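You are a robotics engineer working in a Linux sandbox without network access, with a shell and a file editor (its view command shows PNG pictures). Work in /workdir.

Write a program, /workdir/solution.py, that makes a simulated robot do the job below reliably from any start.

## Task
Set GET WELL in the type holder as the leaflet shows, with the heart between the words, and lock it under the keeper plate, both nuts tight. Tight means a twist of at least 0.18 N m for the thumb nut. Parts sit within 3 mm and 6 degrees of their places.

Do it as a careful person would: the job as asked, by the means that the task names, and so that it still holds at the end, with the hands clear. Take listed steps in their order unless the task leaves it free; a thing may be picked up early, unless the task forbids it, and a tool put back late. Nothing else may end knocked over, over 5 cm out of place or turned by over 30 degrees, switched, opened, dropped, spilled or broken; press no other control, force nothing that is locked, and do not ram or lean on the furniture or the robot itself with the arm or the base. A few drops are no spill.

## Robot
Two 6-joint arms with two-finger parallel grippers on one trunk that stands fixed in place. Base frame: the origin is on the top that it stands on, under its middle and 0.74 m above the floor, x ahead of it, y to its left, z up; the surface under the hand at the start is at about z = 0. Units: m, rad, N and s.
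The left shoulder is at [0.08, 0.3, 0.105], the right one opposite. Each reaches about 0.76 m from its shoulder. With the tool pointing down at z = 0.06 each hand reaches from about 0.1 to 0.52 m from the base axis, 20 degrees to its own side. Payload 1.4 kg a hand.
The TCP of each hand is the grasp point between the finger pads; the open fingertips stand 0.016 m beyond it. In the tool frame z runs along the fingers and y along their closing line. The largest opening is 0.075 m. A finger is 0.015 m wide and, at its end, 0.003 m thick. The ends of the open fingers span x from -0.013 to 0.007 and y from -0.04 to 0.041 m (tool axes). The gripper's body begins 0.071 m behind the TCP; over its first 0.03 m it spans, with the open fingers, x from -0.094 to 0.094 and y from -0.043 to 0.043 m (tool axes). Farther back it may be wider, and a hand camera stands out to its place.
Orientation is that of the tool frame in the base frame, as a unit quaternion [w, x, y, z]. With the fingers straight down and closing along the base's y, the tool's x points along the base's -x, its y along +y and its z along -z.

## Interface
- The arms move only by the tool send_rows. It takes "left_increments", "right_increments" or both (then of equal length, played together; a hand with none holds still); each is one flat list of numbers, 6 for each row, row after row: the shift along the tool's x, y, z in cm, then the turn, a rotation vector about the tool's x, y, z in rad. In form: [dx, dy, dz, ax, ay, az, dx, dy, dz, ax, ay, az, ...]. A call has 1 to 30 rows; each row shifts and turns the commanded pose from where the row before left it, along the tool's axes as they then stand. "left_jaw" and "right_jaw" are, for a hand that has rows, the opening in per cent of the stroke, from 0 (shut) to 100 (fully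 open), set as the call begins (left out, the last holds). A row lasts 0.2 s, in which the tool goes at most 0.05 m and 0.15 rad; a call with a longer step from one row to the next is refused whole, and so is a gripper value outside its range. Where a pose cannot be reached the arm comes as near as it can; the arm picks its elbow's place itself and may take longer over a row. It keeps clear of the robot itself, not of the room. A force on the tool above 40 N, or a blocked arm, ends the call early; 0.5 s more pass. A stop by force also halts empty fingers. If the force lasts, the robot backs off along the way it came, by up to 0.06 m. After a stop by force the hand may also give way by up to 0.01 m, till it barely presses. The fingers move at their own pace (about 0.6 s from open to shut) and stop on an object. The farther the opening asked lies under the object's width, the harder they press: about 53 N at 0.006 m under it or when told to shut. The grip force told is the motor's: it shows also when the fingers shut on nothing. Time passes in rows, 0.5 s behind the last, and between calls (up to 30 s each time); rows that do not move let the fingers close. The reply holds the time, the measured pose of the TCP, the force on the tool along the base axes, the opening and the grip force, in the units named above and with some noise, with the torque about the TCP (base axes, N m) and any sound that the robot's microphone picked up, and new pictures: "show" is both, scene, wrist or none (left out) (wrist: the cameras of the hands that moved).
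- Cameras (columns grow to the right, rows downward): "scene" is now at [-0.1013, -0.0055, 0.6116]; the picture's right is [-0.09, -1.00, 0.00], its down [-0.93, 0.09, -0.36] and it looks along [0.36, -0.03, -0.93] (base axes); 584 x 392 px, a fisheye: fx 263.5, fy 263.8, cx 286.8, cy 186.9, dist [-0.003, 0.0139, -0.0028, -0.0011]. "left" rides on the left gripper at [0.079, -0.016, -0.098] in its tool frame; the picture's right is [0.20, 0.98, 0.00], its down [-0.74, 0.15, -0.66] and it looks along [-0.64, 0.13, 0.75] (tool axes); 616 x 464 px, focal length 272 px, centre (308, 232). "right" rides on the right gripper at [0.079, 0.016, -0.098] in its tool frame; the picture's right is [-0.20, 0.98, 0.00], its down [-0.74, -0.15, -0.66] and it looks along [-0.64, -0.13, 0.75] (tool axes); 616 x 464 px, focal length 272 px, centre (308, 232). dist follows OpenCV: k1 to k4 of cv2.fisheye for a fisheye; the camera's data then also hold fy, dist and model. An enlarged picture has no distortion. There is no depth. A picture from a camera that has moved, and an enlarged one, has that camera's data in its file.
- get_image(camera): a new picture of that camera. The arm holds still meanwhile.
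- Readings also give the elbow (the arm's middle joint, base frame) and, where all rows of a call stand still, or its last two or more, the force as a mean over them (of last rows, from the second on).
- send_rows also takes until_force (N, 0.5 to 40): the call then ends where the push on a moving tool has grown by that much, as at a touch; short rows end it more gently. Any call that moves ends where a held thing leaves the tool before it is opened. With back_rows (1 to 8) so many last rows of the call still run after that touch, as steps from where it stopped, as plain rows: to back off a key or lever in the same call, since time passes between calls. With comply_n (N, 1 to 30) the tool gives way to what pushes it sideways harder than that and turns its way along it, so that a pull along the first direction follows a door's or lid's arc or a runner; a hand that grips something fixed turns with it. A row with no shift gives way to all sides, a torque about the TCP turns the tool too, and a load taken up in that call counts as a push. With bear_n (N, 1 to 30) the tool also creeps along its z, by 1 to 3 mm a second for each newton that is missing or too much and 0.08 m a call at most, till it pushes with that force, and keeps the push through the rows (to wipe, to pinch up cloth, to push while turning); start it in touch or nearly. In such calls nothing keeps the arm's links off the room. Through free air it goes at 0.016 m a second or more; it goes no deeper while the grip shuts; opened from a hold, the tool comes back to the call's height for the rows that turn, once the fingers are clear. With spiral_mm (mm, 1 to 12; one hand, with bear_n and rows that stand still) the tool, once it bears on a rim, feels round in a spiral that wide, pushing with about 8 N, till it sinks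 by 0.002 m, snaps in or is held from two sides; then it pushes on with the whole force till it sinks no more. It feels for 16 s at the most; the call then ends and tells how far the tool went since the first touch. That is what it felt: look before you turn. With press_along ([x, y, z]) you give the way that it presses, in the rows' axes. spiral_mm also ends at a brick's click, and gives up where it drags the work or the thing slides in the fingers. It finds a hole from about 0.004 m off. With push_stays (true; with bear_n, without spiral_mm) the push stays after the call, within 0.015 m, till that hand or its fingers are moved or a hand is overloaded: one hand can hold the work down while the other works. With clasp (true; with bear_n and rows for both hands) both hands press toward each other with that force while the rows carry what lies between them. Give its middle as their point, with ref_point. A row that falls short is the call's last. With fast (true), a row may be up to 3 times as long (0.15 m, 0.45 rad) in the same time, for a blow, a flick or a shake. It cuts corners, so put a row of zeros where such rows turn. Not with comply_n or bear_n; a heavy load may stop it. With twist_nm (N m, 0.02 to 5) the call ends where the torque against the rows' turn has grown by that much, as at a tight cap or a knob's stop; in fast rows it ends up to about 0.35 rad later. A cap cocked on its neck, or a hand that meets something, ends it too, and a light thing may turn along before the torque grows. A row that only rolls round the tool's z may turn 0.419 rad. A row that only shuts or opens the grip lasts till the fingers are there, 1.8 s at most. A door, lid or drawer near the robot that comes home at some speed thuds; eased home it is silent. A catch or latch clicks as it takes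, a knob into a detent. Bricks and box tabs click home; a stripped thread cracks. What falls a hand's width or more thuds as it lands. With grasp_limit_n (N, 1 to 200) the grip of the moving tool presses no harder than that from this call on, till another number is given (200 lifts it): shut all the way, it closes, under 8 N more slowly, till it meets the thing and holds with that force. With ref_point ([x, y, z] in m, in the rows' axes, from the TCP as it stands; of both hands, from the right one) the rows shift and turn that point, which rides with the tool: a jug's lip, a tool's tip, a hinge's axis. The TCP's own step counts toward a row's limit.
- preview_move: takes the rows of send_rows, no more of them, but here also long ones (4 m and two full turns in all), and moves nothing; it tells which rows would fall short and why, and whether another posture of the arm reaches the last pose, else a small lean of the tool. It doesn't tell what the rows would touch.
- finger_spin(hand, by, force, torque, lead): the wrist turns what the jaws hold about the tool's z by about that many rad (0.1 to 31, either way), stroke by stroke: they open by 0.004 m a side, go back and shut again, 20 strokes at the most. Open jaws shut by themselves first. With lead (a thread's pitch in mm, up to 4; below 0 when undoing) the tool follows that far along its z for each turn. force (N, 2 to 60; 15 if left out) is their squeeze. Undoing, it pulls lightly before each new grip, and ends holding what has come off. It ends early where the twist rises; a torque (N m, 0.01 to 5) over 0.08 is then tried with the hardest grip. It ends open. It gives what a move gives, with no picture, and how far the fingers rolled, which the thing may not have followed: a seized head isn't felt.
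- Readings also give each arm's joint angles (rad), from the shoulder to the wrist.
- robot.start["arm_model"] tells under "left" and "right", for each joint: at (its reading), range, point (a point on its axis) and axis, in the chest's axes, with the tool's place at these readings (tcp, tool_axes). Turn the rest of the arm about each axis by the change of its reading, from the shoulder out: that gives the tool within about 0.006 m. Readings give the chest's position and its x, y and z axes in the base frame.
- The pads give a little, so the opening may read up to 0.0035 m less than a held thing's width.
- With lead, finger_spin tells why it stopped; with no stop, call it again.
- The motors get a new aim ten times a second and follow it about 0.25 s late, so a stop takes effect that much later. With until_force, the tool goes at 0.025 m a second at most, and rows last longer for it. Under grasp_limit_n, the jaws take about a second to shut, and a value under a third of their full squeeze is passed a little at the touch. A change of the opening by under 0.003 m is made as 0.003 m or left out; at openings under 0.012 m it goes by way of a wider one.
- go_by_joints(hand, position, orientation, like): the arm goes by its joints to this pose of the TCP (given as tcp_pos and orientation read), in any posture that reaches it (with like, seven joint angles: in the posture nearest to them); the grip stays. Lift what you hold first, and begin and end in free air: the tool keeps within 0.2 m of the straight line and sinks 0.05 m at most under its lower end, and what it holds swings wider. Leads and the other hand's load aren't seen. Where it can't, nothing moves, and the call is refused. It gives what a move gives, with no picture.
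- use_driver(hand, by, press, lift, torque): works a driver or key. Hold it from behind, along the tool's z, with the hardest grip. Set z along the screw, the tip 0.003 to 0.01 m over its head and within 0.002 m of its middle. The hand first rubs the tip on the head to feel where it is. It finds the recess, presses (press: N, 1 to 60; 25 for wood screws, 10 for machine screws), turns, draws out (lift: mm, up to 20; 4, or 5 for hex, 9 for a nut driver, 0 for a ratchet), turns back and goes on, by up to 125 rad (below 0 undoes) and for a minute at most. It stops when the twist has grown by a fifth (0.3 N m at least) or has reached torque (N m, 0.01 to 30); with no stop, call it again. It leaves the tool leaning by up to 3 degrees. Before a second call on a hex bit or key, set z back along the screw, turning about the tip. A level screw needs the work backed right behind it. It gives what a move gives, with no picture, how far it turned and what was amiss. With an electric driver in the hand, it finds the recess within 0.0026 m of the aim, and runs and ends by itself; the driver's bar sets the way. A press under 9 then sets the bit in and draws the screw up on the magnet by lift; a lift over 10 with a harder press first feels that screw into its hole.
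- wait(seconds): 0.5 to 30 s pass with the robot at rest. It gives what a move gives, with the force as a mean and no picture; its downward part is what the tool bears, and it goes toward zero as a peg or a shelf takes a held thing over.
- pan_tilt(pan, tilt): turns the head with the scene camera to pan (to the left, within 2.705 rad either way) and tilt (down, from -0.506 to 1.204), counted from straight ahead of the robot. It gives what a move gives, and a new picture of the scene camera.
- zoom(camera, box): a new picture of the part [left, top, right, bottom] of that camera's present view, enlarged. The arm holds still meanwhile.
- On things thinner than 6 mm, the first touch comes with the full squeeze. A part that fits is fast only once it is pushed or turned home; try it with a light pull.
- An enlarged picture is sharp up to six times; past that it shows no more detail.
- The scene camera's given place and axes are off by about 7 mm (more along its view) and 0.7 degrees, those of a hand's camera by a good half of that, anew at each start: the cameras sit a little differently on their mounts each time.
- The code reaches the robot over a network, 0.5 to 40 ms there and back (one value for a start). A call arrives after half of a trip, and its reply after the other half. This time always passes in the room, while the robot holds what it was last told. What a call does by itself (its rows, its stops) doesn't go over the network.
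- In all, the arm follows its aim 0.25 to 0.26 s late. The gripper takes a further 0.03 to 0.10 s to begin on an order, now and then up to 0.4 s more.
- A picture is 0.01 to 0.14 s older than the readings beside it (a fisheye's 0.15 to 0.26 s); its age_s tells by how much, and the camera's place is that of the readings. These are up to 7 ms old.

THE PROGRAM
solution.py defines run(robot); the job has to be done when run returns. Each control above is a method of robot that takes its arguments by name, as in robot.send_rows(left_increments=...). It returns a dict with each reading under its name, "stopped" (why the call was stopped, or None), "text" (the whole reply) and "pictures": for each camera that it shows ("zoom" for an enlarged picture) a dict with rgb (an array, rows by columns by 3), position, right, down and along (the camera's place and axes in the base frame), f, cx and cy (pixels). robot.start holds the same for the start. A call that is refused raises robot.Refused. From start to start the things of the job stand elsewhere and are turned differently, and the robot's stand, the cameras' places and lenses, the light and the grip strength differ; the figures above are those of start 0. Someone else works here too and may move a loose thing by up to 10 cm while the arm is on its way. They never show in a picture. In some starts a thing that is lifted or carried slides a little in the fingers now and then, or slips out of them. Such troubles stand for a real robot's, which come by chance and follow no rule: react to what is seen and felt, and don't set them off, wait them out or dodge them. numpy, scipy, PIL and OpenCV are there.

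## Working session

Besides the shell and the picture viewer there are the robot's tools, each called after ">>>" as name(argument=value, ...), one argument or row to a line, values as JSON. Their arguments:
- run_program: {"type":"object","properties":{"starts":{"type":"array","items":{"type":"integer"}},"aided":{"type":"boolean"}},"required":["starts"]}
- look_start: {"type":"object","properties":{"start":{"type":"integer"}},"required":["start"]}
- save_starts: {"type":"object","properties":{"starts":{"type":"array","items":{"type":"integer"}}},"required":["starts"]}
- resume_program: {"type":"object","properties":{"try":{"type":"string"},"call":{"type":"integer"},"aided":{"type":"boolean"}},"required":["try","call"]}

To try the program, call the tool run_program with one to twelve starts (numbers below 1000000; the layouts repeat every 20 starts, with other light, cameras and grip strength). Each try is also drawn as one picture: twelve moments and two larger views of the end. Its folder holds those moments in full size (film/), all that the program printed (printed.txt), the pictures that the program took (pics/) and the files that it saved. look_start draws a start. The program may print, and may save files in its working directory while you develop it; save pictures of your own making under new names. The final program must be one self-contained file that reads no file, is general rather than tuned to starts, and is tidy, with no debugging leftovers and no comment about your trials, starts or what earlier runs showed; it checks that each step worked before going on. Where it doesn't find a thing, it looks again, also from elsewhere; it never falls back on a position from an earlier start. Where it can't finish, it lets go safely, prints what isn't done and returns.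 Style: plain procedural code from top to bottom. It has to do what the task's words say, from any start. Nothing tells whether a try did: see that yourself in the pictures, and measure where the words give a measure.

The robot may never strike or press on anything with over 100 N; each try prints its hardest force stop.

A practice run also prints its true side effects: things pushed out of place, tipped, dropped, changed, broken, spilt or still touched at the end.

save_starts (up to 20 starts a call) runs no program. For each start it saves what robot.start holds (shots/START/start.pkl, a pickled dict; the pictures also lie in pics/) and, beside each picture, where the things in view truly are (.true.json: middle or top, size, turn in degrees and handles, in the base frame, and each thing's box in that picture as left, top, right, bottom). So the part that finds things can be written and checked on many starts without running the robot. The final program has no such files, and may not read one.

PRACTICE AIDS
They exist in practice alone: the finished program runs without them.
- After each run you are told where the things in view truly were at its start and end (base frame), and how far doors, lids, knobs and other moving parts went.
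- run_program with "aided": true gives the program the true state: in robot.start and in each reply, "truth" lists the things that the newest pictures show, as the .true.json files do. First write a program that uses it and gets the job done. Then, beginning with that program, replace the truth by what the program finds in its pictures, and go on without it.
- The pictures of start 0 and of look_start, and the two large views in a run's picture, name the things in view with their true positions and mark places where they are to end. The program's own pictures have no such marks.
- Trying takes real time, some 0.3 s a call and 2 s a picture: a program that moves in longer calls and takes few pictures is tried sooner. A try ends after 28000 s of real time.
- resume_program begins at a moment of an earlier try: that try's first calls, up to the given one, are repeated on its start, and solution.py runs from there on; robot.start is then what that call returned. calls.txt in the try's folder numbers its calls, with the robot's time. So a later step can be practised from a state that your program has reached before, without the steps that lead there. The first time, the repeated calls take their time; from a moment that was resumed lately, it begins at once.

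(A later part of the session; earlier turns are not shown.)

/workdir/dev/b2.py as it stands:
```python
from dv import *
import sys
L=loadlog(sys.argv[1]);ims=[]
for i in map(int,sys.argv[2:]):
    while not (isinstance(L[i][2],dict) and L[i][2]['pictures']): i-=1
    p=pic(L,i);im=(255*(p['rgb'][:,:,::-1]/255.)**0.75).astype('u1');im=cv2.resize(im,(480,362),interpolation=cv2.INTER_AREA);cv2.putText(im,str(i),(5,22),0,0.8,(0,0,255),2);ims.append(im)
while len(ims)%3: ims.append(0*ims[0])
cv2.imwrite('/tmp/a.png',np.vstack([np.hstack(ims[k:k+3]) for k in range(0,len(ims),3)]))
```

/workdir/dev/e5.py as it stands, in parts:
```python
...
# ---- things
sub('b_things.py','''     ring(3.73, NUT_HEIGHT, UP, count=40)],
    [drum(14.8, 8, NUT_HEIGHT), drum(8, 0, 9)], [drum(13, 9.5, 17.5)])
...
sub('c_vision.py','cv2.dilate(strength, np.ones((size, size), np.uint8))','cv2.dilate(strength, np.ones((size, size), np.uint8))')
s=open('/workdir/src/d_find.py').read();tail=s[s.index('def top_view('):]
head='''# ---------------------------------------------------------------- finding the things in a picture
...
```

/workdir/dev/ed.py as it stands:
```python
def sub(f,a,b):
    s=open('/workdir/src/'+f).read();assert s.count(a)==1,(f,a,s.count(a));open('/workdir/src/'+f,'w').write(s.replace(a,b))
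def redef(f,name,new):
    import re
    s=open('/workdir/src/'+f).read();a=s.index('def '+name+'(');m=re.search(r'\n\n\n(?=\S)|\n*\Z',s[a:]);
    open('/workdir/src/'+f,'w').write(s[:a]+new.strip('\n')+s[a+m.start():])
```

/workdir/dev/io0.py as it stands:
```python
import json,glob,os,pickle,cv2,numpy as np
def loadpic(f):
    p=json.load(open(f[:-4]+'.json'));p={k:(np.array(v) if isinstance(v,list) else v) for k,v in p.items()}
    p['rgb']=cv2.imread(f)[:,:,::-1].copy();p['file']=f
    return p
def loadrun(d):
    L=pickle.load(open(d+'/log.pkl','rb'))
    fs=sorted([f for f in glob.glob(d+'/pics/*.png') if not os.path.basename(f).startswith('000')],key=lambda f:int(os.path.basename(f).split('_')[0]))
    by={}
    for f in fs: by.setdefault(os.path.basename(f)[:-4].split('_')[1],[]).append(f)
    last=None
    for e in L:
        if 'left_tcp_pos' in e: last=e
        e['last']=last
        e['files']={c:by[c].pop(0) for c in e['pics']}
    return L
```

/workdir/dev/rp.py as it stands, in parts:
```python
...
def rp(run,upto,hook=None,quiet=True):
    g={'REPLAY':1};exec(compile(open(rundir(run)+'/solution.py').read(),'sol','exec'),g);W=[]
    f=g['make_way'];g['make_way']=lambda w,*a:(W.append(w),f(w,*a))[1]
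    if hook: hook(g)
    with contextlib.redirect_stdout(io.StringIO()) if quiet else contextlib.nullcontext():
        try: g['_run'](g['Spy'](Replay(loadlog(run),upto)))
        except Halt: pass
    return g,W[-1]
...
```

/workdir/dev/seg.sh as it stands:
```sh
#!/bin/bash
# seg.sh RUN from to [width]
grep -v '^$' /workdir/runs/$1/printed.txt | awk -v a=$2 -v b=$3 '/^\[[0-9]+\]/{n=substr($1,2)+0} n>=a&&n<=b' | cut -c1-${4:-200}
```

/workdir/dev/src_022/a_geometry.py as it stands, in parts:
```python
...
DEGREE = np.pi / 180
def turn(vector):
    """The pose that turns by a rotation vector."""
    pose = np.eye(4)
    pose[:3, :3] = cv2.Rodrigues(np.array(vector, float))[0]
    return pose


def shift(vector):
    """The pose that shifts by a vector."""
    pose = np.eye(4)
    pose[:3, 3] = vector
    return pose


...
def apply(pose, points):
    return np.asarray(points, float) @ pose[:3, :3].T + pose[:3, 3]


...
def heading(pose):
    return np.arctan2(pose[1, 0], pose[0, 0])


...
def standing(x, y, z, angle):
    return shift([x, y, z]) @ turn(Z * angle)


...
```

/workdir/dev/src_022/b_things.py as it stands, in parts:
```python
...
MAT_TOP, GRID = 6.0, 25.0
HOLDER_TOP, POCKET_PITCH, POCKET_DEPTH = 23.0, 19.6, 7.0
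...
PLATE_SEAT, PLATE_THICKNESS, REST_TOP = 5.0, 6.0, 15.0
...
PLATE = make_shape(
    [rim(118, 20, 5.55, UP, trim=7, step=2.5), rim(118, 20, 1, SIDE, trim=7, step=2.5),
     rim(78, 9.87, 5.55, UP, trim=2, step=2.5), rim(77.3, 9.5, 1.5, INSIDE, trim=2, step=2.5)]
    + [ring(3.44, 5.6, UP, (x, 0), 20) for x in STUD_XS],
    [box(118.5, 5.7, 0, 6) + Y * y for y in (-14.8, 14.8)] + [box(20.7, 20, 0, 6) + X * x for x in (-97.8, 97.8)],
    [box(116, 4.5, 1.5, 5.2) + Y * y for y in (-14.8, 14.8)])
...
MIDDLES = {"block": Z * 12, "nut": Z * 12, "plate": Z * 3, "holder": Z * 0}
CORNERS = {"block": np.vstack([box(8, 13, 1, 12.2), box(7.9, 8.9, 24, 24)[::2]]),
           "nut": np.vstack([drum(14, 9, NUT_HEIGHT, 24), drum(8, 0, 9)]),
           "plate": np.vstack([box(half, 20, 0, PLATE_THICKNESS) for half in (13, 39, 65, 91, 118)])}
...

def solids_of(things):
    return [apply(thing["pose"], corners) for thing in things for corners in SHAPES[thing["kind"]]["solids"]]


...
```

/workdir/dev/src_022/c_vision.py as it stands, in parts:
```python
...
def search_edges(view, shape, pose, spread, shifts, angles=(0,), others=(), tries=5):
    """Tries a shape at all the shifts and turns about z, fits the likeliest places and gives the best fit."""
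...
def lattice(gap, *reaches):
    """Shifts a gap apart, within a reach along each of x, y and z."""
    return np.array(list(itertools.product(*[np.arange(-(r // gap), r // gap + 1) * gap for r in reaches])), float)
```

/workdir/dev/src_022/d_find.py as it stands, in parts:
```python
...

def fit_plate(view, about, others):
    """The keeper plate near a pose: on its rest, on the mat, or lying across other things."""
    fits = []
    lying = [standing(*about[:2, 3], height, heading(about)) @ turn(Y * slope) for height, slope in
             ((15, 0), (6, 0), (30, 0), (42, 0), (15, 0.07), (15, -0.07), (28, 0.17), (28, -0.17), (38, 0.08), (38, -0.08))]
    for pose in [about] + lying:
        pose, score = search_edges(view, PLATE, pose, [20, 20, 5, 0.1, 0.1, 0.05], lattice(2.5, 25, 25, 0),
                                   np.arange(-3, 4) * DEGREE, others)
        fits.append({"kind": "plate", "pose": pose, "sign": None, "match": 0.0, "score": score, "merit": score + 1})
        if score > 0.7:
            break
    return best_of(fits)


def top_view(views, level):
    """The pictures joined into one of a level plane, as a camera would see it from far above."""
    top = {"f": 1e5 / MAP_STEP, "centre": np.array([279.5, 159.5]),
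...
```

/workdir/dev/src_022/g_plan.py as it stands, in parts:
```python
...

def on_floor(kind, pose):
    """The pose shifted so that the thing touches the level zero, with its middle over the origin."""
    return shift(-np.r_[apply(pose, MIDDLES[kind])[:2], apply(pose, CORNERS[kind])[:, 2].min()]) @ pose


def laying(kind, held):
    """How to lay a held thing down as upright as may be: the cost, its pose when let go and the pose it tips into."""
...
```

```bash
cd /workdir && grep -v '^$' runs/023_start57/printed.txt | head -60; cat dev/dv.py; dev/seg.sh 022_start57 280 330 200 | head -40
```

```text
70 -105    .      .      .    oxxxxj oxxxxb oxxxxb oxxxxb oxxxxb oxxxxb oxxxxb oxxxxb
70  -90    .      .      .    oxxxxb oxxxxb oxxxxb oxxxxb oxxxxb oxxxxb oxxxxb oxxxxb
70  -75    .      .    oxxxxb oxxxxb oxxxxb oxxxxb oxxxxb oxxxxb oxxxxb ooxxxb ooxxxb
70  -60    .      .    oxxxxb oxxxxb oxxxxb oxxxxb oxxxxb oxxxxb ooooo  ooooo  ooooo 
70  -45    .    xxxxxb oxxxxb oxxxxb oxxxxb oxxxxb oxxxxb ooooo  ooooo  ooooo  ooooo 
70  -30    .      .    oxxxxb oxxxxb oxxxxb oxxxxb ooxxxb ooooxb ooooo  ooooo  ooooo 
70  -15    .      .    xxxxxb oxxxxb oxxxxb oxxxxb ooxxxb ooxxxb oooxxb ooooo  xooooj
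70    0    .      .    xxxxxb xxxxxb xxxxxb oxxxxb oxxxxb oxxxxb ooxxxb ooooxb xooooj
70   15    .      .    xxxxxb xxxxxb xxxxxb xxxxxb oxxxxb oxxxxb ooxxxb oooxxb xooooj
70   30    .      .    xxxxxb xxxxxb xxxxxb oxxxxb oxxxxb oxxxxb ooxxxb oooxxb ooooxb
70   45    .    xxxxxb xxxxxb oxxxxb oxxxxb oxxxxb oxxxxb oxxxxb oxxxxb ooxxxb ooooxb
70   60    .      .    oxxxxb oxxxxb oxxxxb oxxxxb oxxxxb oxxxxb oxxxxb ooxxxb oooxxb
70   75    .      .    oxxxxb oxxxxb oxxxxb oxxxxb oxxxxb oxxxxb ooxxxb ooxxxb ooxxxb
70   90    .      .      .    oxxxxb oxxxxb oxxxxb oxxxxb oxxxxb oxxxxb oxxxxb oxxxxb
70  105    .      .      .    oxxxxj oxxxxb oxxxxb oxxxxb oxxxxb oxxxxb oxxxxb oxxxxb
83 -105    .      .      .    oxxxxj oxxxxb oxxxxb oxxxxb oxxxxb oxxxxb oxxxxb oxxxxb
83  -90    .      .      .    oxxxxb oxxxxb oxxxxb oxxxxb oxxxxb oxxxxb ooxxxb oxxxxb
83  -75    .      .    oxxxxb oxxxxb oxxxxb oxxxxb oxxxxb ooxxxb ooooxb ooooo  ooooxb
83  -60    .    oxxxxb oxxxxb oxxxxb oxxxxb oxxxxb oxxxxb ooooo  ooooo  ooooo  ooooo 
83  -45    .    oxxxxb oxxxxb oxxxxb oxxxxb oxxxxb oooxxb ooooo  ooooo  ooooo  ooooo 
83  -30    .    xxxxxb oxxxxb oxxxxb oxxxxb ooxxxb ooooo  ooooo  ooooo  ooooo  xooooj
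83  -15    .    xxxxxb xxxxxb oxxxxb oxxxxb ooxxxb ooxxxb oooxxb ooooxb ooooo  xooooj
83    0    .      .    xxxxxb xxxxxb xxxxxb oxxxxb oxxxxb ooxxxb oooxxb ooooo  xooooj
83   15    .    xxxxxb xxxxxb xxxxxb xxxxxb oxxxxb oxxxxb oxxxxb oooxxb ooooo  xooooj
83   30    .    xxxxxb xxxxxb xxxxxb xxxxxb oxxxxb oxxxxb ooxxxb oooxxb ooooxb xooooj
83   45    .    xxxxxb oxxxxb oxxxxb oxxxxb oxxxxb oxxxxb ooxxxb ooxxxb ooooxb ooooo 
83   60    .    oxxxxb oxxxxb oxxxxb oxxxxb oxxxxb oxxxxb ooxxxb ooxxxb oooxxb ooooxb
83   75    .      .    oxxxxb oxxxxb oxxxxb oxxxxb oxxxxb ooxxxb oooxxb oooxxb oooxxb
83   90    .      .      .    oxxxxb oxxxxb oxxxxb oxxxxb oxxxxb ooxxxb oooxxb oooxxb
83  105    .      .      .    oxxxxj oxxxxb oxxxxb oxxxxb oxxxxb oxxxxb oxxxxb ooxxxb
96 -105    .      .      .    oxxxxj oxxxxb oxxxxb oxxxxb oxxxxb oxxxxb oxxxxb oxxxxb
96  -90    .      .    oxxxxj oxxxxb oxxxxb oxxxxb ooxxxb ooxxxb oooxxb ooooxb oooxxb
96  -75    .      .    oxxxxb oxxxxb oxxxxb oxxxxb ooxxxb ooooo  ooooo  ooooo  ooooo 
96  -60    .    oxxxxb oxxxxb oxxxxb oxxxxb oxxxxb ooooo  ooooo  ooooo  ooooo  ooooo 
96  -45    .    oxxxxb oxxxxb oxxxxb oxxxxb ooxxxb ooooo  ooooo  ooooo  ooooo  ooooo 
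96  -30  xxxxxb oxxxxb oxxxxb oxxxxb oxxxxb ooooo  ooooo  ooooo  ooooo  ooooo  xooooj
96  -15    .    xxxxxb xxxxxb oxxxxb oxxxxb ooxxxb oooxxb ooooxb ooooo  ooooo  xxoooj
96    0    .    xxxxxb xxxxxb xxxxxb xxxxxb oxxxxb oxxxxb oooxxb ooooxb ooooo  xxoooj
96   15    .    xxxxxb xxxxxb xxxxxb xxxxxb oxxxxb oxxxxb ooxxxb ooooxb ooooo  xxoooj
96   30  xxxxxb xxxxxb xxxxxb xxxxxb oxxxxb oxxxxb oxxxxb ooxxxb ooooxb ooooo  xooooj
96   45    .    oxxxxb oxxxxb oxxxxb oxxxxb ooxxxb ooxxxb ooxxxb ooooxb ooooo  ooooo 
96   60    .    oxxxxb oxxxxb oxxxxb oxxxxb ooxxxb ooooo  ooooxb ooooxb ooooo  ooooo 
96   75    .      .    oxxxxb oxxxxb oxxxxb oxxxxb ooxxxb ooooo  ooooo  ooooo  ooooo 
96   90    .      .    oxxxxj oxxxxb oxxxxb ooxxxb ooxxxb ooxxxb ooooxb ooooo  ooooo 
96  105    .      .      .    oxxxxj oxxxxb oxxxxb oxxxxb oxxxxb oxxxxb ooxxxb ooooo 
L -1.2  -90    .     .     .     .     .     .     .     .     .     .     .     .     .     .     .  
L -1.2  -60    .     .     .     .     .     .     .     .     .     .     .     .     .     .     .  
L -1.2  -30  oooxa ooxxa oxxxa   .     .     .     .     .     .     .     .     .     .     .     .  
L -1.2    0  xxxxb xxxxa xxxxa xxxxa   .     .     .     .     .     .     .     .     .     .     .  
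L -1.2   30  xxxxb xxxxa xxxxa   .     .     .     .     .     .     .     .     .     .     .     .  
L -1.2   60    .     .     .     .     .     .     .     .     .     .     .     .     .     .     .  
L -1.2   90    .     .     .     .     .     .     .     .     .     .     .     .     .     .     .  
L -1.9  -90    .     .     .     .     .     .     .     .     .     .     .     .     .     .     .  
L -1.9  -60    .     .     .     .     .     .     .     .     .     .     .     .     .     .     .  
L -1.9  -30  oooo  oooo  oooxa   .     .     .     .     .     .     .     .     .     .     .     .  
L -1.9    0  xxxxb oxxxa oxxxa oxxxa   .     .     .     .     .     .     .     .     .     .     .  
L -1.9   30  xxxxb xxxxb xxxxb   .     .     .     .     .     .     .     .     .     .     .     .  
L -1.9   60    .     .     .     .     .     .     .     .     .     .     .     .     .     .     .  
L -1.9   90    .     .     .     .     .     .     .     .     .     .     .     .     .     .     .  
calls 446 cpu 1
import glob,os,sys,json,pickle
for f in sorted(glob.glob('/workdir/src/[a-y]_*.py')): exec(compile(open(f).read(),f,'exec'))
sys.path.append('/workdir');from mont import mont
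from io0 import loadpic,loadrun
np.set_printoptions(precision=3,suppress=True,linewidth=170)
def V(f):
    if not f.startswith('/'): f=glob.glob('/workdir/runs/'+f.split(':')[0]+'*/pics/'+f.split(':')[1]+'*.png')[-1]
    v=make_view(loadpic(f));v['file']=f;return v
def draw(v,items,s=2,crop=None,gamma=0.7):
    im=cv2.resize((255*(v['rgb'][:,:,::-1]/255.)**gamma).astype('u1'),None,fx=s,fy=s,interpolation=cv2.INTER_CUBIC)
    for k,P in enumerate(items):
        for u,w in (project(v,P[:,:3])+.5)*s-.5:
            if 1<u<im.shape[1]-2 and 1<w<im.shape[0]-2: im[int(round(w)),int(round(u))-1:int(round(u))+1]=[(255,0,255),(255,255,0),(0,0,255),(0,255,0)][k%4]
    if crop is not None:
        c=(project(v,crop[0])*s).astype(int);h=crop[1];im=cv2.copyMakeBorder(im,h,h,h,h,0)[max(0,c[1]):max(0,c[1])+2*h,max(0,c[0]):max(0,c[0])+2*h]
    return im
def bundle(obs,model,par,fixed,widths=(3,2,2,1.5,1.5,1,1,.8,.8),damp=3.):
    """obs: dicts view,pose,spread,(others),(key),(arg); poses sharing key are one"""
    names=[k for k in par if k not in fixed];K=len(names);keys=sorted({o.setdefault('key',i) for i,o in enumerate(obs)},key=str)
    for o in obs: o.setdefault('about',o['pose'])
    for wd in widths:
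        H=np.zeros((K+6*len(keys),)*2);b=np.zeros(len(H));sc=[]
        for o in obs:
            v=o['view'];arg=o.get('arg',());M=model(par,*arg);E=M['edges'];vis=visible_edges(v,M,o['pose'],o.get('others',()))
            ok=(E[:,None,:6]==vis[None,:,:6]).all(2).any(1)
            e=placed(o['pose'],E[ok]);w_=max(.7,wd*v['f']/900);n,m,w=nearest_edges(v,e,w_);p0=project(v,e[:,:3])
            J=np.zeros((len(m),len(H)));i=K+6*keys.index(o['key'])
            for k in range(K): J[:,k]=((project(v,apply(o['pose'],model({**par,names[k]:par[names[k]]+1e-4},*arg)['edges'][ok,:3]))-p0)*n).sum(1)/1e-4
            for k in range(6): J[:,i+k]=((project(v,apply(nudged(o['pose'],np.eye(6)[k]*1e-5),E[ok,:3]))-p0)*n).sum(1)/1e-5
            W=w/(1+(m/w_)**2)**2;H+=(J.T*W)@J;b+=(J.T*W)@m;F=1/np.square(o['spread'],dtype=float);H[i:i+6,i:i+6]+=np.diag(F);b[i:i+6]+=F*difference(o['about'],o['pose'])
            sc.append(np.mean(w*np.exp(-.5*m*m)))
        dx=np.linalg.solve(H+np.diag([damp]*K+[1e-6]*6*len(keys)),b)
        for k in range(K): par[names[k]]+=dx[k]
        for o in obs: i=K+6*keys.index(o['key']);o['pose']=nudged(o['pose'],dx[i:i+6])
    print(np.round(sc,2));print({k:round(float(v),2) for k,v in par.items()})
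def tool_read(r,h):
    q=r[h+'_orientation'];T=shift(1000*np.array(r[h+'_tcp_pos']));T[:3,:3]=Rotation.from_quat([*q[1:],q[0]]).as_matrix();return T
import lzma
def rundir(name): return glob.glob('/workdir/runs/'+name)[0] if '*' in name else '/workdir/runs/'+name
def loadlog(name):
    d=rundir(name);L=pickle.loads(lzma.decompress(pickle.load(open(d+'/log.pkl','rb'))))
    by={}
    for f in sorted(glob.glob(d+'/pics/*.png'),key=lambda f:int(os.path.basename(f).split('_')[0])): by.setdefault(os.path.basename(f)[:-4].split('_')[1],[]).append(f)
    for n,kw,r in L:
        if isinstance(r,dict):
            for c,p in r['pictures'].items(): p['file']=by[c].pop(0) if by.get(c) else None
    return L
def pic(L,i,c=None):
    P=L[i][2]['pictures'];p=dict(P[c or list(P)[0]]);p['rgb']=cv2.imread(p['file'])[:,:,::-1].copy();return p
def truth0(s):
    th={}
    for c in ['scene','left','right']:
        for t in json.load(open(f'/workdir/shots/{s%20}/pics/000_{c}.true.json'))['things']: th[(t['name'],tuple(t['centre']))]=t
    return list(th.values())
[281]   sight [-0.2  0.6 -7.6] max 0.6 held off [ 0.1  0.1 -1.1] [ 0.4 -0.2 -0. ] (303.6 -126.4 23.2 yaw -89.4 tilt 0.1) ?0.81 ?0.88 b0.91 F [-0.2, 0.3, 0.9]
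[284]   sight [-0.5  0.3 -1.3] max 0.6 held off [-0.   0.  -0.9] [ 0.3 -0.2 -0. ] (303.6 -126.4 23.1 yaw -89.4 tilt 0.2) ?0.82 ?0.87 b0.92 F [-0.6, -0.3, 0.0]
[289]  sits True block:W [ 0.3  0.   0.1 -0.1 -0.1  0.2] ?0.85 ?0.87 b0.85
[299] grip block:E (139.2 -316.0 -0.2 yaw 173.7 tilt 0.1) NONE calls 10
[299]  studied block:E 0
[304]   about L 0.97/2.26 [ 279 -378   18]! | C 0.94/2.29 [ 320 -326   18]!
[304]  found True block:L (278.9 -378.3 6.2 yaw -14.9 tilt 0.1) s 0.85 m 2.26 0.97
[304]  studied block:L 5
[316] survey holder 0.00/0.00 [ 304 -126   23]! | plate 0.00/0.00 [ 418 -126   18] | L 0.97/2.26 [ 279 -378   18]! | L 0.96/2.31 [122  85  12]! | nut 0.00/1.80 [ 396 -395   18]! | C 0.94/2.29 [ 320 -3
[316] shift [2.07 7.73 0.  ]
[324] grip block:E (139.3 -316.1 -0.3 yaw 173.9 tilt 0.2) NONE calls 8
[324]  studied block:E 0
```

```bash
cd /workdir && dev/seg.sh 022_start53 740 900 220 | head -60; cd dev && python b2.py 022_start53 760 775 790 800 810 820
```

```text
[741]  sits True block:L [ 0.1 -0.2  0.3  0.9  0.4 -0.2] ?0.87 ?0.79 b0.88
[744]   about holder 0.00/0.00 [321 -81  23]! | plate 0.00/1.95 [441 -81  18]!
[744]  found True plate:None (440.6 -81.0 14.9 yaw 89.6 tilt 0.0) s 0.95 m 1.95 0.00
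[744]  studied plate:None 3
[745] grip plate:None (440.6 -81.0 14.9 yaw -90.4 tilt 0.0) right w 40 set lean 15 play 7.0 calls 1
[747]   about holder 0.00/0.00 [320 -80  22]!
[747]  found True plate:None (440.7 -81.0 15.1 yaw -90.4 tilt 0.3) s 0.95 m 1.95 0.00
[761]  picked 14 gap 39.1 held off [-1.2 -0.1  0.2] [ 0.  -0.  -0.5] True p0.94 p0.93 p0.93
Trying the keeper plate again, as the right arm stopped: stopped in row 7 (right hand): the held thing left the tool; the commanded pose is now the measured one.
[764] freed (321.9 -80.4 85.0 yaw -90.0 tilt 0.9)
[777] survey holder 0.00/0.00 [320 -80  22]! | C 0.93/2.28 [ 334 -281   18]! | nut 0.00/1.62 [ 409 -351   17]! | F 0.92/2.29 [336 119  18]! | nut 0.00/1.87 [413 189  16]! | plate 0.00/0.00 [371 -92  18]
[777] shift [ 9.23 -2.09  0.  ]
[781]   about holder 0.00/0.00 [321 -80  23]! | plate 0.00/1.59 [374 -97   9]!
[781]  found True plate:None (373.9 -97.0 5.9 yaw 89.8 tilt 3.8) s 0.59 m 1.59 0.00
[781]  studied plate:None 4
[781] grip plate:None (373.9 -97.0 5.9 yaw 89.8 tilt 3.8) NONE calls 0
[784]   about plate/t6 0.00/1.59 [377 -85   7]!
[784]  found True plate:None (376.5 -84.6 4.1 yaw 90.9 tilt 6.5) s 0.59 m 1.59 0.00
[784]  studied plate:None 3
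[784] grip plate:None (376.5 -84.6 4.1 yaw 90.9 tilt 6.5) NONE calls 0
[787]   about plate/t7 0.00/1.62 [376 -98   8]!
[787]  found True plate:None (375.2 -97.5 4.8 yaw 89.8 tilt 7.5) s 0.62 m 1.62 0.00
[787]  studied plate:None 3
[787] grip plate:None (375.2 -97.5 4.8 yaw 89.8 tilt 7.5) NONE calls 0
[790]   about plate/t6 0.00/1.55 [376 -99   7]!
[790]  found True plate:None (375.4 -98.6 4.3 yaw 91.0 tilt 6.9) s 0.55 m 1.55 0.00
[790]  studied plate:None 3
[790] grip plate:None (375.4 -98.6 4.3 yaw 91.0 tilt 6.9) NONE calls 0
[793]   about plate/t7 0.00/1.62 [377 -96   6]!
[793]  found True plate:None (376.2 -96.2 3.2 yaw 90.2 tilt 7.8) s 0.62 m 1.62 0.00
[793]  studied plate:None 3
[793] grip plate:None (376.2 -96.2 3.2 yaw 90.2 tilt 7.8) NONE calls 0
[796]   about plate/t7 0.00/1.62 [377 -81   6]!
[796]  found True plate:None (376.6 -81.1 2.8 yaw 90.3 tilt 7.1) s 0.62 m 1.62 0.00
[796]  studied plate:None 3
[796] grip plate:None (376.6 -81.1 2.8 yaw 90.3 tilt 7.1) NONE calls 0
[799]   about holder 0.00/0.00 [321 -80  22]! | plate/t6 0.00/1.62 [377 -98   4]!
[799]  found True plate:None (377.0 -98.3 1.5 yaw 89.8 tilt 6.2) s 0.62 m 1.62 0.00
[799]  studied plate:None 3
[799] grip plate:None (377.0 -98.3 1.5 yaw 89.8 tilt 6.2) NONE calls 0
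[802]   about holder 0.00/0.00 [321 -80  23]! | plate/t6 0.00/1.62 [377 -89   6]!
[802]  found True plate:None (376.7 -88.5 2.5 yaw 90.3 tilt 6.7) s 0.62 m 1.62 0.00
[802]  studied plate:None 3
[839]   about holder 0.00/0.00 [321 -80  22]!
[849]   about F 0.94/2.28 [328 120  18]!
Not done: the keeper plate, the left nut, the right nut; the plate is not to be found within reach.
[855] freed None
calls 857 cpu 104
```

View /tmp/a.png

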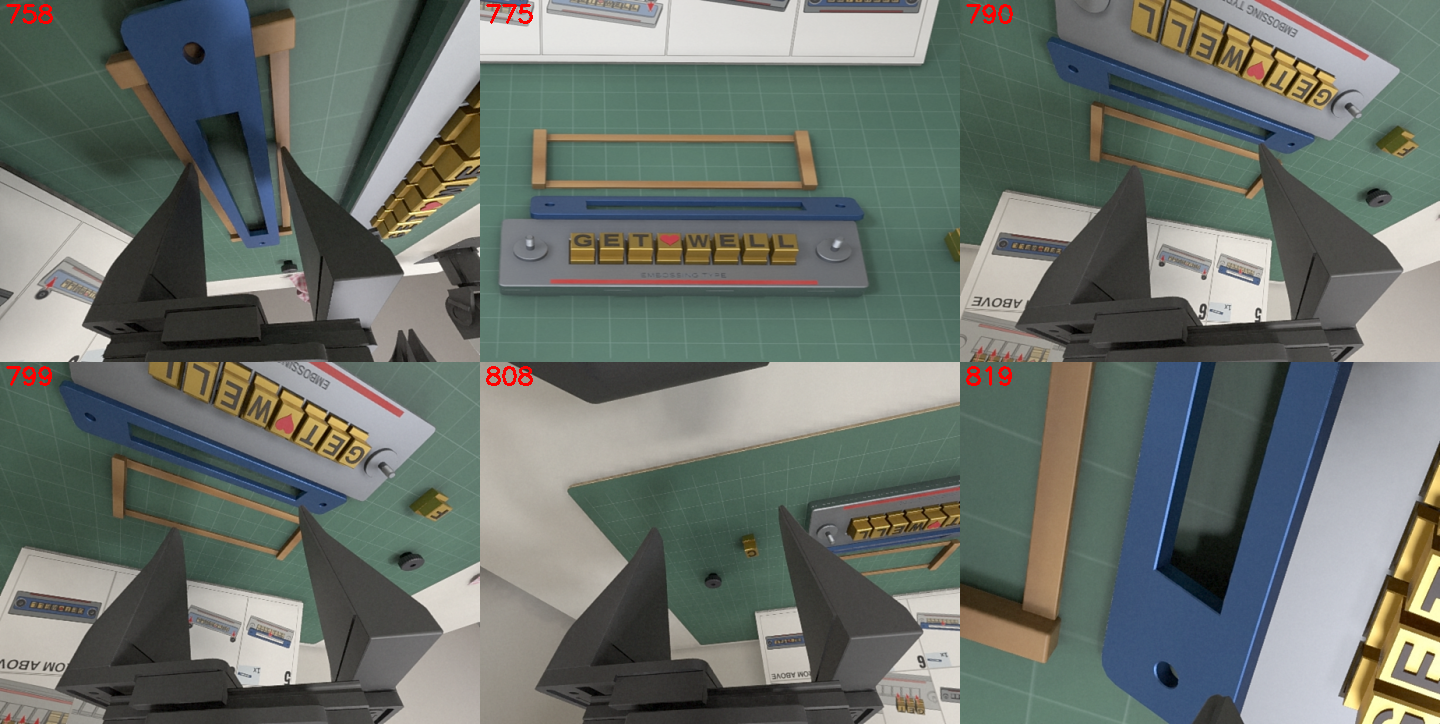

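```bash
cd /workdir/dev && cat > p1.py <<'EOF'
from rp import *
import time
S=[]
def hook(g):
    f=g['fit_plate']
    def h(view,about,others):
        S.append((view,about.copy(),others));return f(view,about,others)
    g['fit_plate']=h
g,w=rp('022_start53',803,hook)
for v,a,o in S: v['maps']={}
pickle.dump(S,open('plate53.pkl','wb'));print(len(S))
EOF
time python p1.py; grep -i -A3 'keeper' /workdir/runs/022_start53/*.txt | head -5; ls /workdir/runs/022_start53
```

```text
10
/workdir/runs/022_start53/printed.txt:Trying the keeper plate again, as the right arm stopped: stopped in row 7 (right hand): the held thing left the tool; the commanded pose is now the measured one.
/workdir/runs/022_start53/printed.txt-[764] freed (321.9 -80.4 85.0 yaw -90.0 tilt 0.9)
/workdir/runs/022_start53/printed.txt-[777] survey holder 0.00/0.00 [320 -80  22]! | C 0.93/2.28 [ 334 -281   18]! | nut 0.00/1.62 [ 409 -351   17]! | F 0.92/2.29 [336 119  18]! | nut 0.00/1.87 [413 189  16]! | plate 0.00/0.00 [371 -92  18]
/workdir/runs/022_start53/printed.txt-[777] shift [ 9.23 -2.09  0.  ]
--
calls.txt
film
film.png
log.pkl
pics
printed.txt
solution.py
real	1m57.403s
user	1m46.530s
sys	0m1.837s
```

```bash
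cd /workdir/dev && cat > p2.py <<'EOF'
from dv import *
import time
S=pickle.load(open('plate53.pkl','rb'))
def ps(p): return '(%.1f %.1f %.1f yaw %.1f roll %.1f pitch %.1f)'%(*p[:3,3],heading(p)/DEGREE,np.arcsin(p[2,1])/DEGREE,np.arcsin(p[2,0])/DEGREE)
TILTS=[(s,r) for s in (0,0.08,-0.08,0.16,-0.16) for r in (0,14,-14,28,-28,45,-45)]
for v,about,o in S[2:7]:
    t0=time.time();R=[]
    for s,r in TILTS:
        for fl in (15,6,23,38):
            p=standing(*about[:2,3],fl,heading(about))@on_floor('plate',turn(Y*s)@turn(X*r*DEGREE))
            pose,score=search_edges(v,PLATE,p,[20,20,8,0.15,0.15,0.05],lattice(2.5,25,25,0),np.arange(-3,4)*DEGREE,o,3)
            R.append((score,s,r,fl,pose))
    R.sort(key=lambda r:-r[0]);print('about',ps(about),'%.0fs'%(time.time()-t0))
    for r in R[:12]: print('   %.2f'%r[0],r[1:4],ps(r[4]))
EOF
python p2.py
```

```text
about (371.2 -92.1 15.0 yaw 90.0 roll 0.0 pitch 0.0) 27s
   0.92 (0, 28, 6) (373.2 -93.3 14.7 yaw 89.7 roll 26.6 pitch 0.1)
   0.92 (0, 14, 6) (373.3 -93.3 14.6 yaw 89.7 roll 26.5 pitch 0.2)
   0.84 (0.08, 28, 6) (370.6 -90.6 20.2 yaw 89.4 roll 28.1 pitch -0.4)
   0.84 (-0.08, 28, 6) (370.6 -92.2 20.2 yaw 90.3 roll 27.9 pitch 1.5)
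   0.82 (0, 28, 15) (370.2 -97.3 20.9 yaw 89.4 roll 28.3 pitch -0.5)
   0.78 (0.08, 28, 15) (365.5 -88.3 31.2 yaw 88.9 roll 31.5 pitch -1.4)
   0.77 (0, 28, 23) (366.4 -104.3 28.8 yaw 89.4 roll 30.1 pitch -0.3)
   0.74 (-0.16, 28, 6) (364.0 -90.1 34.4 yaw 90.4 roll 32.3 pitch 2.2)
   0.74 (0.16, 28, 6) (366.1 -100.8 30.2 yaw 88.5 roll 30.6 pitch -2.8)
   0.72 (-0.08, 28, 15) (365.0 -104.3 31.6 yaw 90.5 roll 30.6 pitch 1.7)
   0.68 (0.08, 28, 23) (360.7 -110.3 40.2 yaw 88.6 roll 32.0 pitch -1.9)
   0.66 (0.08, 45, 6) (364.1 -90.7 26.7 yaw 87.6 roll 40.9 pitch -4.8)
about (373.9 -97.0 5.9 yaw 89.8 roll 3.8 pitch 0.2) 24s
   0.92 (0, 28, 6) (373.2 -93.1 14.7 yaw 89.6 roll 26.6 pitch -0.0)
   0.87 (0.08, 28, 6) (371.5 -93.0 18.0 yaw 88.9 roll 27.6 pitch -1.7)
   0.86 (0, 14, 6) (373.5 -93.0 14.6 yaw 89.3 roll 26.7 pitch -0.2)
   0.82 (0, 28, 15) (369.8 -97.2 21.3 yaw 89.2 roll 28.4 pitch -0.9)
   0.81 (-0.08, 28, 6) (368.7 -99.1 23.5 yaw 89.2 roll 28.9 pitch -0.8)
   0.74 (-0.08, 28, 15) (362.5 -87.4 36.2 yaw 90.7 roll 32.7 pitch 2.7)
   0.74 (0, 28, 23) (365.8 -92.2 29.2 yaw 90.1 roll 30.2 pitch 1.0)
   0.73 (0.08, 28, 15) (364.2 -104.5 32.0 yaw 88.6 roll 30.7 pitch -1.8)
   0.71 (0.08, 28, 23) (359.9 -108.1 40.4 yaw 87.4 roll 32.4 pitch -3.9)
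   0.69 (-0.16, 28, 6) (363.4 -89.6 34.9 yaw 91.7 roll 31.2 pitch 5.1)
   0.66 (0, 45, 15) (361.7 -85.4 31.1 yaw 88.8 roll 41.2 pitch -1.6)
   0.66 (0.08, 45, 15) (361.0 -84.6 32.4 yaw 88.3 roll 41.4 pitch -2.8)
about (376.5 -84.6 4.1 yaw 90.9 roll 5.5 pitch 3.6) 25s
   0.91 (0, 28, 6) (373.3 -93.2 14.5 yaw 89.7 roll 26.5 pitch 0.1)
   0.88 (0.08, 28, 6) (371.9 -94.3 17.3 yaw 89.4 roll 27.4 pitch -0.6)
   0.81 (0, 28, 15) (369.9 -93.2 21.7 yaw 89.7 roll 28.5 pitch 0.2)
   0.81 (-0.08, 28, 6) (369.8 -91.2 21.8 yaw 90.3 roll 28.4 pitch 1.5)
   0.75 (0.08, 28, 15) (366.2 -87.3 29.5 yaw 89.0 roll 30.6 pitch -1.1)
   0.74 (-0.08, 28, 15) (364.1 -86.6 34.2 yaw 90.3 roll 32.4 pitch 2.0)
   0.74 (0, 28, 23) (365.6 -105.1 30.4 yaw 89.3 roll 30.6 pitch -0.5)
   0.72 (-0.16, 28, 6) (362.1 -82.8 38.4 yaw 89.9 roll 33.3 pitch 0.8)
   0.71 (0, 14, 6) (374.6 -93.5 13.8 yaw 89.8 roll 23.4 pitch 0.4)
   0.69 (0.08, 28, 23) (361.3 -108.6 39.1 yaw 88.4 roll 32.2 pitch -2.2)
   0.66 (0.08, 45, 6) (364.8 -88.6 25.3 yaw 88.0 roll 40.6 pitch -3.8)
   0.65 (-0.08, 28, 23) (360.5 -86.2 41.0 yaw 91.7 roll 32.4 pitch 4.0)
about (375.2 -97.5 4.8 yaw 89.8 roll 7.5 pitch 0.6) 25s
   0.90 (0, 28, 6) (373.3 -93.3 14.5 yaw 89.6 roll 27.0 pitch 0.1)
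   0.82 (0, 28, 15) (369.6 -90.3 21.9 yaw 89.8 roll 28.5 pitch 0.4)
   0.80 (0.08, 28, 6) (368.6 -98.3 23.9 yaw 88.8 roll 29.5 pitch -1.5)
   0.80 (-0.08, 28, 6) (369.5 -94.2 22.1 yaw 90.1 roll 28.6 pitch 1.1)
   0.77 (0.16, 28, 6) (367.1 -99.9 27.0 yaw 88.9 roll 30.3 pitch -1.9)
   0.75 (0.08, 28, 15) (366.3 -88.1 28.7 yaw 89.1 roll 30.3 pitch -1.1)
   0.73 (0, 28, 23) (365.0 -105.4 30.8 yaw 89.1 roll 30.6 pitch -0.9)
   0.72 (-0.16, 28, 6) (363.3 -89.8 35.2 yaw 91.0 roll 32.4 pitch 3.6)
   0.71 (-0.08, 28, 15) (364.3 -87.8 32.5 yaw 90.9 roll 30.6 pitch 2.5)
   0.70 (0.08, 28, 23) (360.9 -83.1 39.9 yaw 88.7 roll 33.3 pitch -1.3)
   0.69 (-0.08, 28, 23) (359.7 -85.4 42.7 yaw 91.0 roll 33.9 pitch 3.6)
   0.69 (0, 14, 6) (372.0 -93.3 14.6 yaw 89.6 roll 20.0 pitch 0.1)
about (375.4 -98.6 4.3 yaw 91.0 roll 6.6 pitch 2.0) 24s
   0.92 (0, 28, 6) (373.3 -93.2 14.5 yaw 89.6 roll 26.7 pitch 0.1)
   0.82 (0.08, 28, 6) (370.3 -91.7 20.4 yaw 88.9 roll 28.4 pitch -1.7)
   0.80 (0, 14, 6) (376.0 -88.8 9.2 yaw 89.9 roll 25.1 pitch 0.4)
   0.80 (-0.08, 28, 6) (367.4 -99.9 26.2 yaw 88.8 roll 30.7 pitch -1.7)
   0.80 (0, 28, 15) (368.7 -98.5 23.7 yaw 88.9 roll 29.5 pitch -1.4)
   0.77 (0.08, 28, 15) (366.7 -88.5 27.7 yaw 89.3 roll 30.1 pitch -0.7)
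   0.76 (0, 28, 23) (366.6 -90.3 27.8 yaw 90.0 roll 29.9 pitch 0.6)
   0.69 (-0.08, 28, 15) (363.7 -89.4 33.4 yaw 90.9 roll 30.9 pitch 2.5)
   0.67 (-0.16, 28, 6) (363.1 -88.6 34.8 yaw 91.7 roll 30.8 pitch 4.3)
   0.64 (0.08, 14, 15) (371.7 -98.0 27.1 yaw 89.1 roll 14.5 pitch -1.1)
   0.64 (0, 0, 23) (376.8 -92.6 20.9 yaw 89.5 roll -7.0 pitch -0.4)
   0.64 (-0.08, 14, 15) (370.7 -98.6 28.8 yaw 89.6 roll 15.1 pitch -0.1)
```

```bash
cd /workdir/dev && cat > m1.py <<'EOF'
from ed import *
redef('d_find.py','fit_plate','''
def fit_plate(view, about, others):
    """The keeper plate near a pose: on its rest, on the mat, or lying across or against other things."""
    spread, fits = [20, 20, 8, 0.15, 0.15, 0.05], []
    lying = [standing(*about[:2, 3], floor, heading(about)) @ on_floor("plate", turn(Y * slope) @ turn(X * roll * DEGREE))
             for slope in (0, 0.08, -0.08, 0.16, -0.16) for roll in (0, 14, -14, 28, -28, 45, -45)
             for floor in (REST_TOP, MAT_TOP, HOLDER_TOP, 38)]
    for pose in [about] + lying:
        fits.append(search_edges(view, PLATE, pose, spread, lattice(2.5, 25, 25, 0), np.arange(-3, 4) * DEGREE, others, 3))
        if fits[-1][1] > 0.88:
            break
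    for _ in range(3):
        pose, score = max(fits, key=lambda fit: fit[1])
        fits.append(search_edges(view, PLATE, pose, spread, lattice(2, 12, 12, 10), others=others))
    return {"kind": "plate", "pose": pose, "sign": None, "match": 0.0, "score": score, "merit": score + 0.8}
''')
sub('g_plan.py','''def on_floor(kind, pose):
    """The pose shifted so that the thing touches the level zero, with its middle over the origin."""
    return shift(-np.r_[apply(pose, MIDDLES[kind])[:2], apply(pose, CORNERS[kind])[:, 2].min()]) @ pose


''','')
sub('b_things.py','''def solids_of(things):''','''def on_floor(kind, pose):
    """The pose shifted so that the thing touches the level zero, with its middle over the origin."""
    return shift(-np.r_[apply(pose, MIDDLES[kind])[:2], apply(pose, CORNERS[kind])[:, 2].min()]) @ pose


def solids_of(things):''')
EOF
python m1.py; cat > p3.py <<'EOF'
from dv import *
import time
S=pickle.load(open('plate53.pkl','rb'))
def ps(p): return '(%.1f %.1f %.1f yaw %.1f roll %.1f pitch %.1f)'%(*p[:3,3],heading(p)/DEGREE,np.arcsin(p[2,1])/DEGREE,np.arcsin(p[2,0])/DEGREE)
for v,about,o in S:
    t0=time.time();r=fit_plate(v,about,o);print(ps(about),'->',ps(r['pose']),'%.2f %.0fs'%(r['score'],time.time()-t0))
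v,about,o=S[3];spread=[20, 20, 8, 0.15, 0.15, 0.05]
for s,r,fl in [(0.08,28,6),(0,28,15),(0,28,23),(0.08,28,23),(0,45,15),(0,14,15),(0,14,23),(-.16,28,6)]:
    p=standing(*about[:2,3],fl,heading(about))@on_floor('plate',turn(Y*s)@turn(X*r*DEGREE))
    f=search_edges(v,PLATE,p,spread,lattice(2.5,25,25,0),np.arange(-3,4)*DEGREE,o,3);out=['%.2f'%f[1]]
    for k in range(4):
        g=search_edges(v,PLATE,f[0],spread,lattice(2,12,12,10),others=o);f=max(f,g,key=lambda x:x[1]);out.append('%.2f'%f[1])
    print(s,r,fl,out,ps(f[0]))
EOF
python p3.py
```

```text
(438.2 -79.1 15.0 yaw 89.4 roll 0.0 pitch 0.0) -> (440.6 -81.0 14.9 yaw 89.6 roll 0.0 pitch 0.0) 0.95 1s
(440.6 -81.0 14.9 yaw -90.4 roll -0.0 pitch -0.0) -> (440.7 -81.0 15.1 yaw -90.4 roll -0.3 pitch 0.0) 0.95 1s
(371.2 -92.1 15.0 yaw 90.0 roll 0.0 pitch 0.0) -> (373.3 -93.3 14.7 yaw 89.7 roll 26.6 pitch 0.1) 0.92 2s
(373.9 -97.0 5.9 yaw 89.8 roll 3.8 pitch 0.2) -> (373.2 -93.1 14.7 yaw 89.6 roll 26.6 pitch -0.0) 0.92 3s
(376.5 -84.6 4.1 yaw 90.9 roll 5.5 pitch 3.6) -> (373.3 -93.2 14.5 yaw 89.7 roll 26.5 pitch 0.1) 0.91 3s
(375.2 -97.5 4.8 yaw 89.8 roll 7.5 pitch 0.6) -> (373.3 -93.4 14.4 yaw 89.8 roll 26.5 pitch 0.3) 0.92 3s
(375.4 -98.6 4.3 yaw 91.0 roll 6.6 pitch 2.0) -> (373.3 -93.2 14.6 yaw 89.7 roll 26.5 pitch 0.0) 0.92 3s
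(376.2 -96.2 3.2 yaw 90.2 roll 7.8 pitch 1.1) -> (373.3 -93.1 14.5 yaw 89.7 roll 26.6 pitch 0.1) 0.92 2s
(376.6 -81.1 2.8 yaw 90.3 roll 6.9 pitch 1.6) -> (373.3 -93.4 14.5 yaw 89.8 roll 26.5 pitch 0.3) 0.92 3s
(377.0 -98.3 1.5 yaw 89.8 roll 6.2 pitch 0.5) -> (373.3 -93.2 14.5 yaw 89.7 roll 26.6 pitch 0.2) 0.91 4s
0.08 28 6 ['0.87', '0.92', '0.92', '0.92', '0.92'] (373.2 -93.1 14.6 yaw 89.6 roll 26.6 pitch -0.0)
0 28 15 ['0.82', '0.92', '0.92', '0.92', '0.92'] (373.2 -93.1 14.7 yaw 89.6 roll 26.6 pitch -0.1)
0 28 23 ['0.74', '0.87', '0.92', '0.92', '0.92'] (373.2 -93.1 14.7 yaw 89.6 roll 26.6 pitch -0.0)
0.08 28 23 ['0.71', '0.78', '0.87', '0.92', '0.92'] (373.2 -93.1 14.7 yaw 89.6 roll 26.6 pitch -0.0)
0 45 15 ['0.66', '0.67', '0.68', '0.68', '0.68'] (366.0 -91.6 22.4 yaw 88.5 roll 39.6 pitch -2.3)
0 14 15 ['0.65', '0.92', '0.92', '0.92', '0.92'] (373.2 -93.1 14.6 yaw 89.6 roll 26.6 pitch -0.0)
0 14 23 ['0.65', '0.65', '0.65', '0.65', '0.65'] (371.1 -98.7 28.0 yaw 89.2 roll 14.8 pitch -1.0)
-0.16 28 6 ['0.69', '0.78', '0.84', '0.92', '0.92'] (373.2 -93.1 14.7 yaw 89.6 roll 26.6 pitch -0.0)
```

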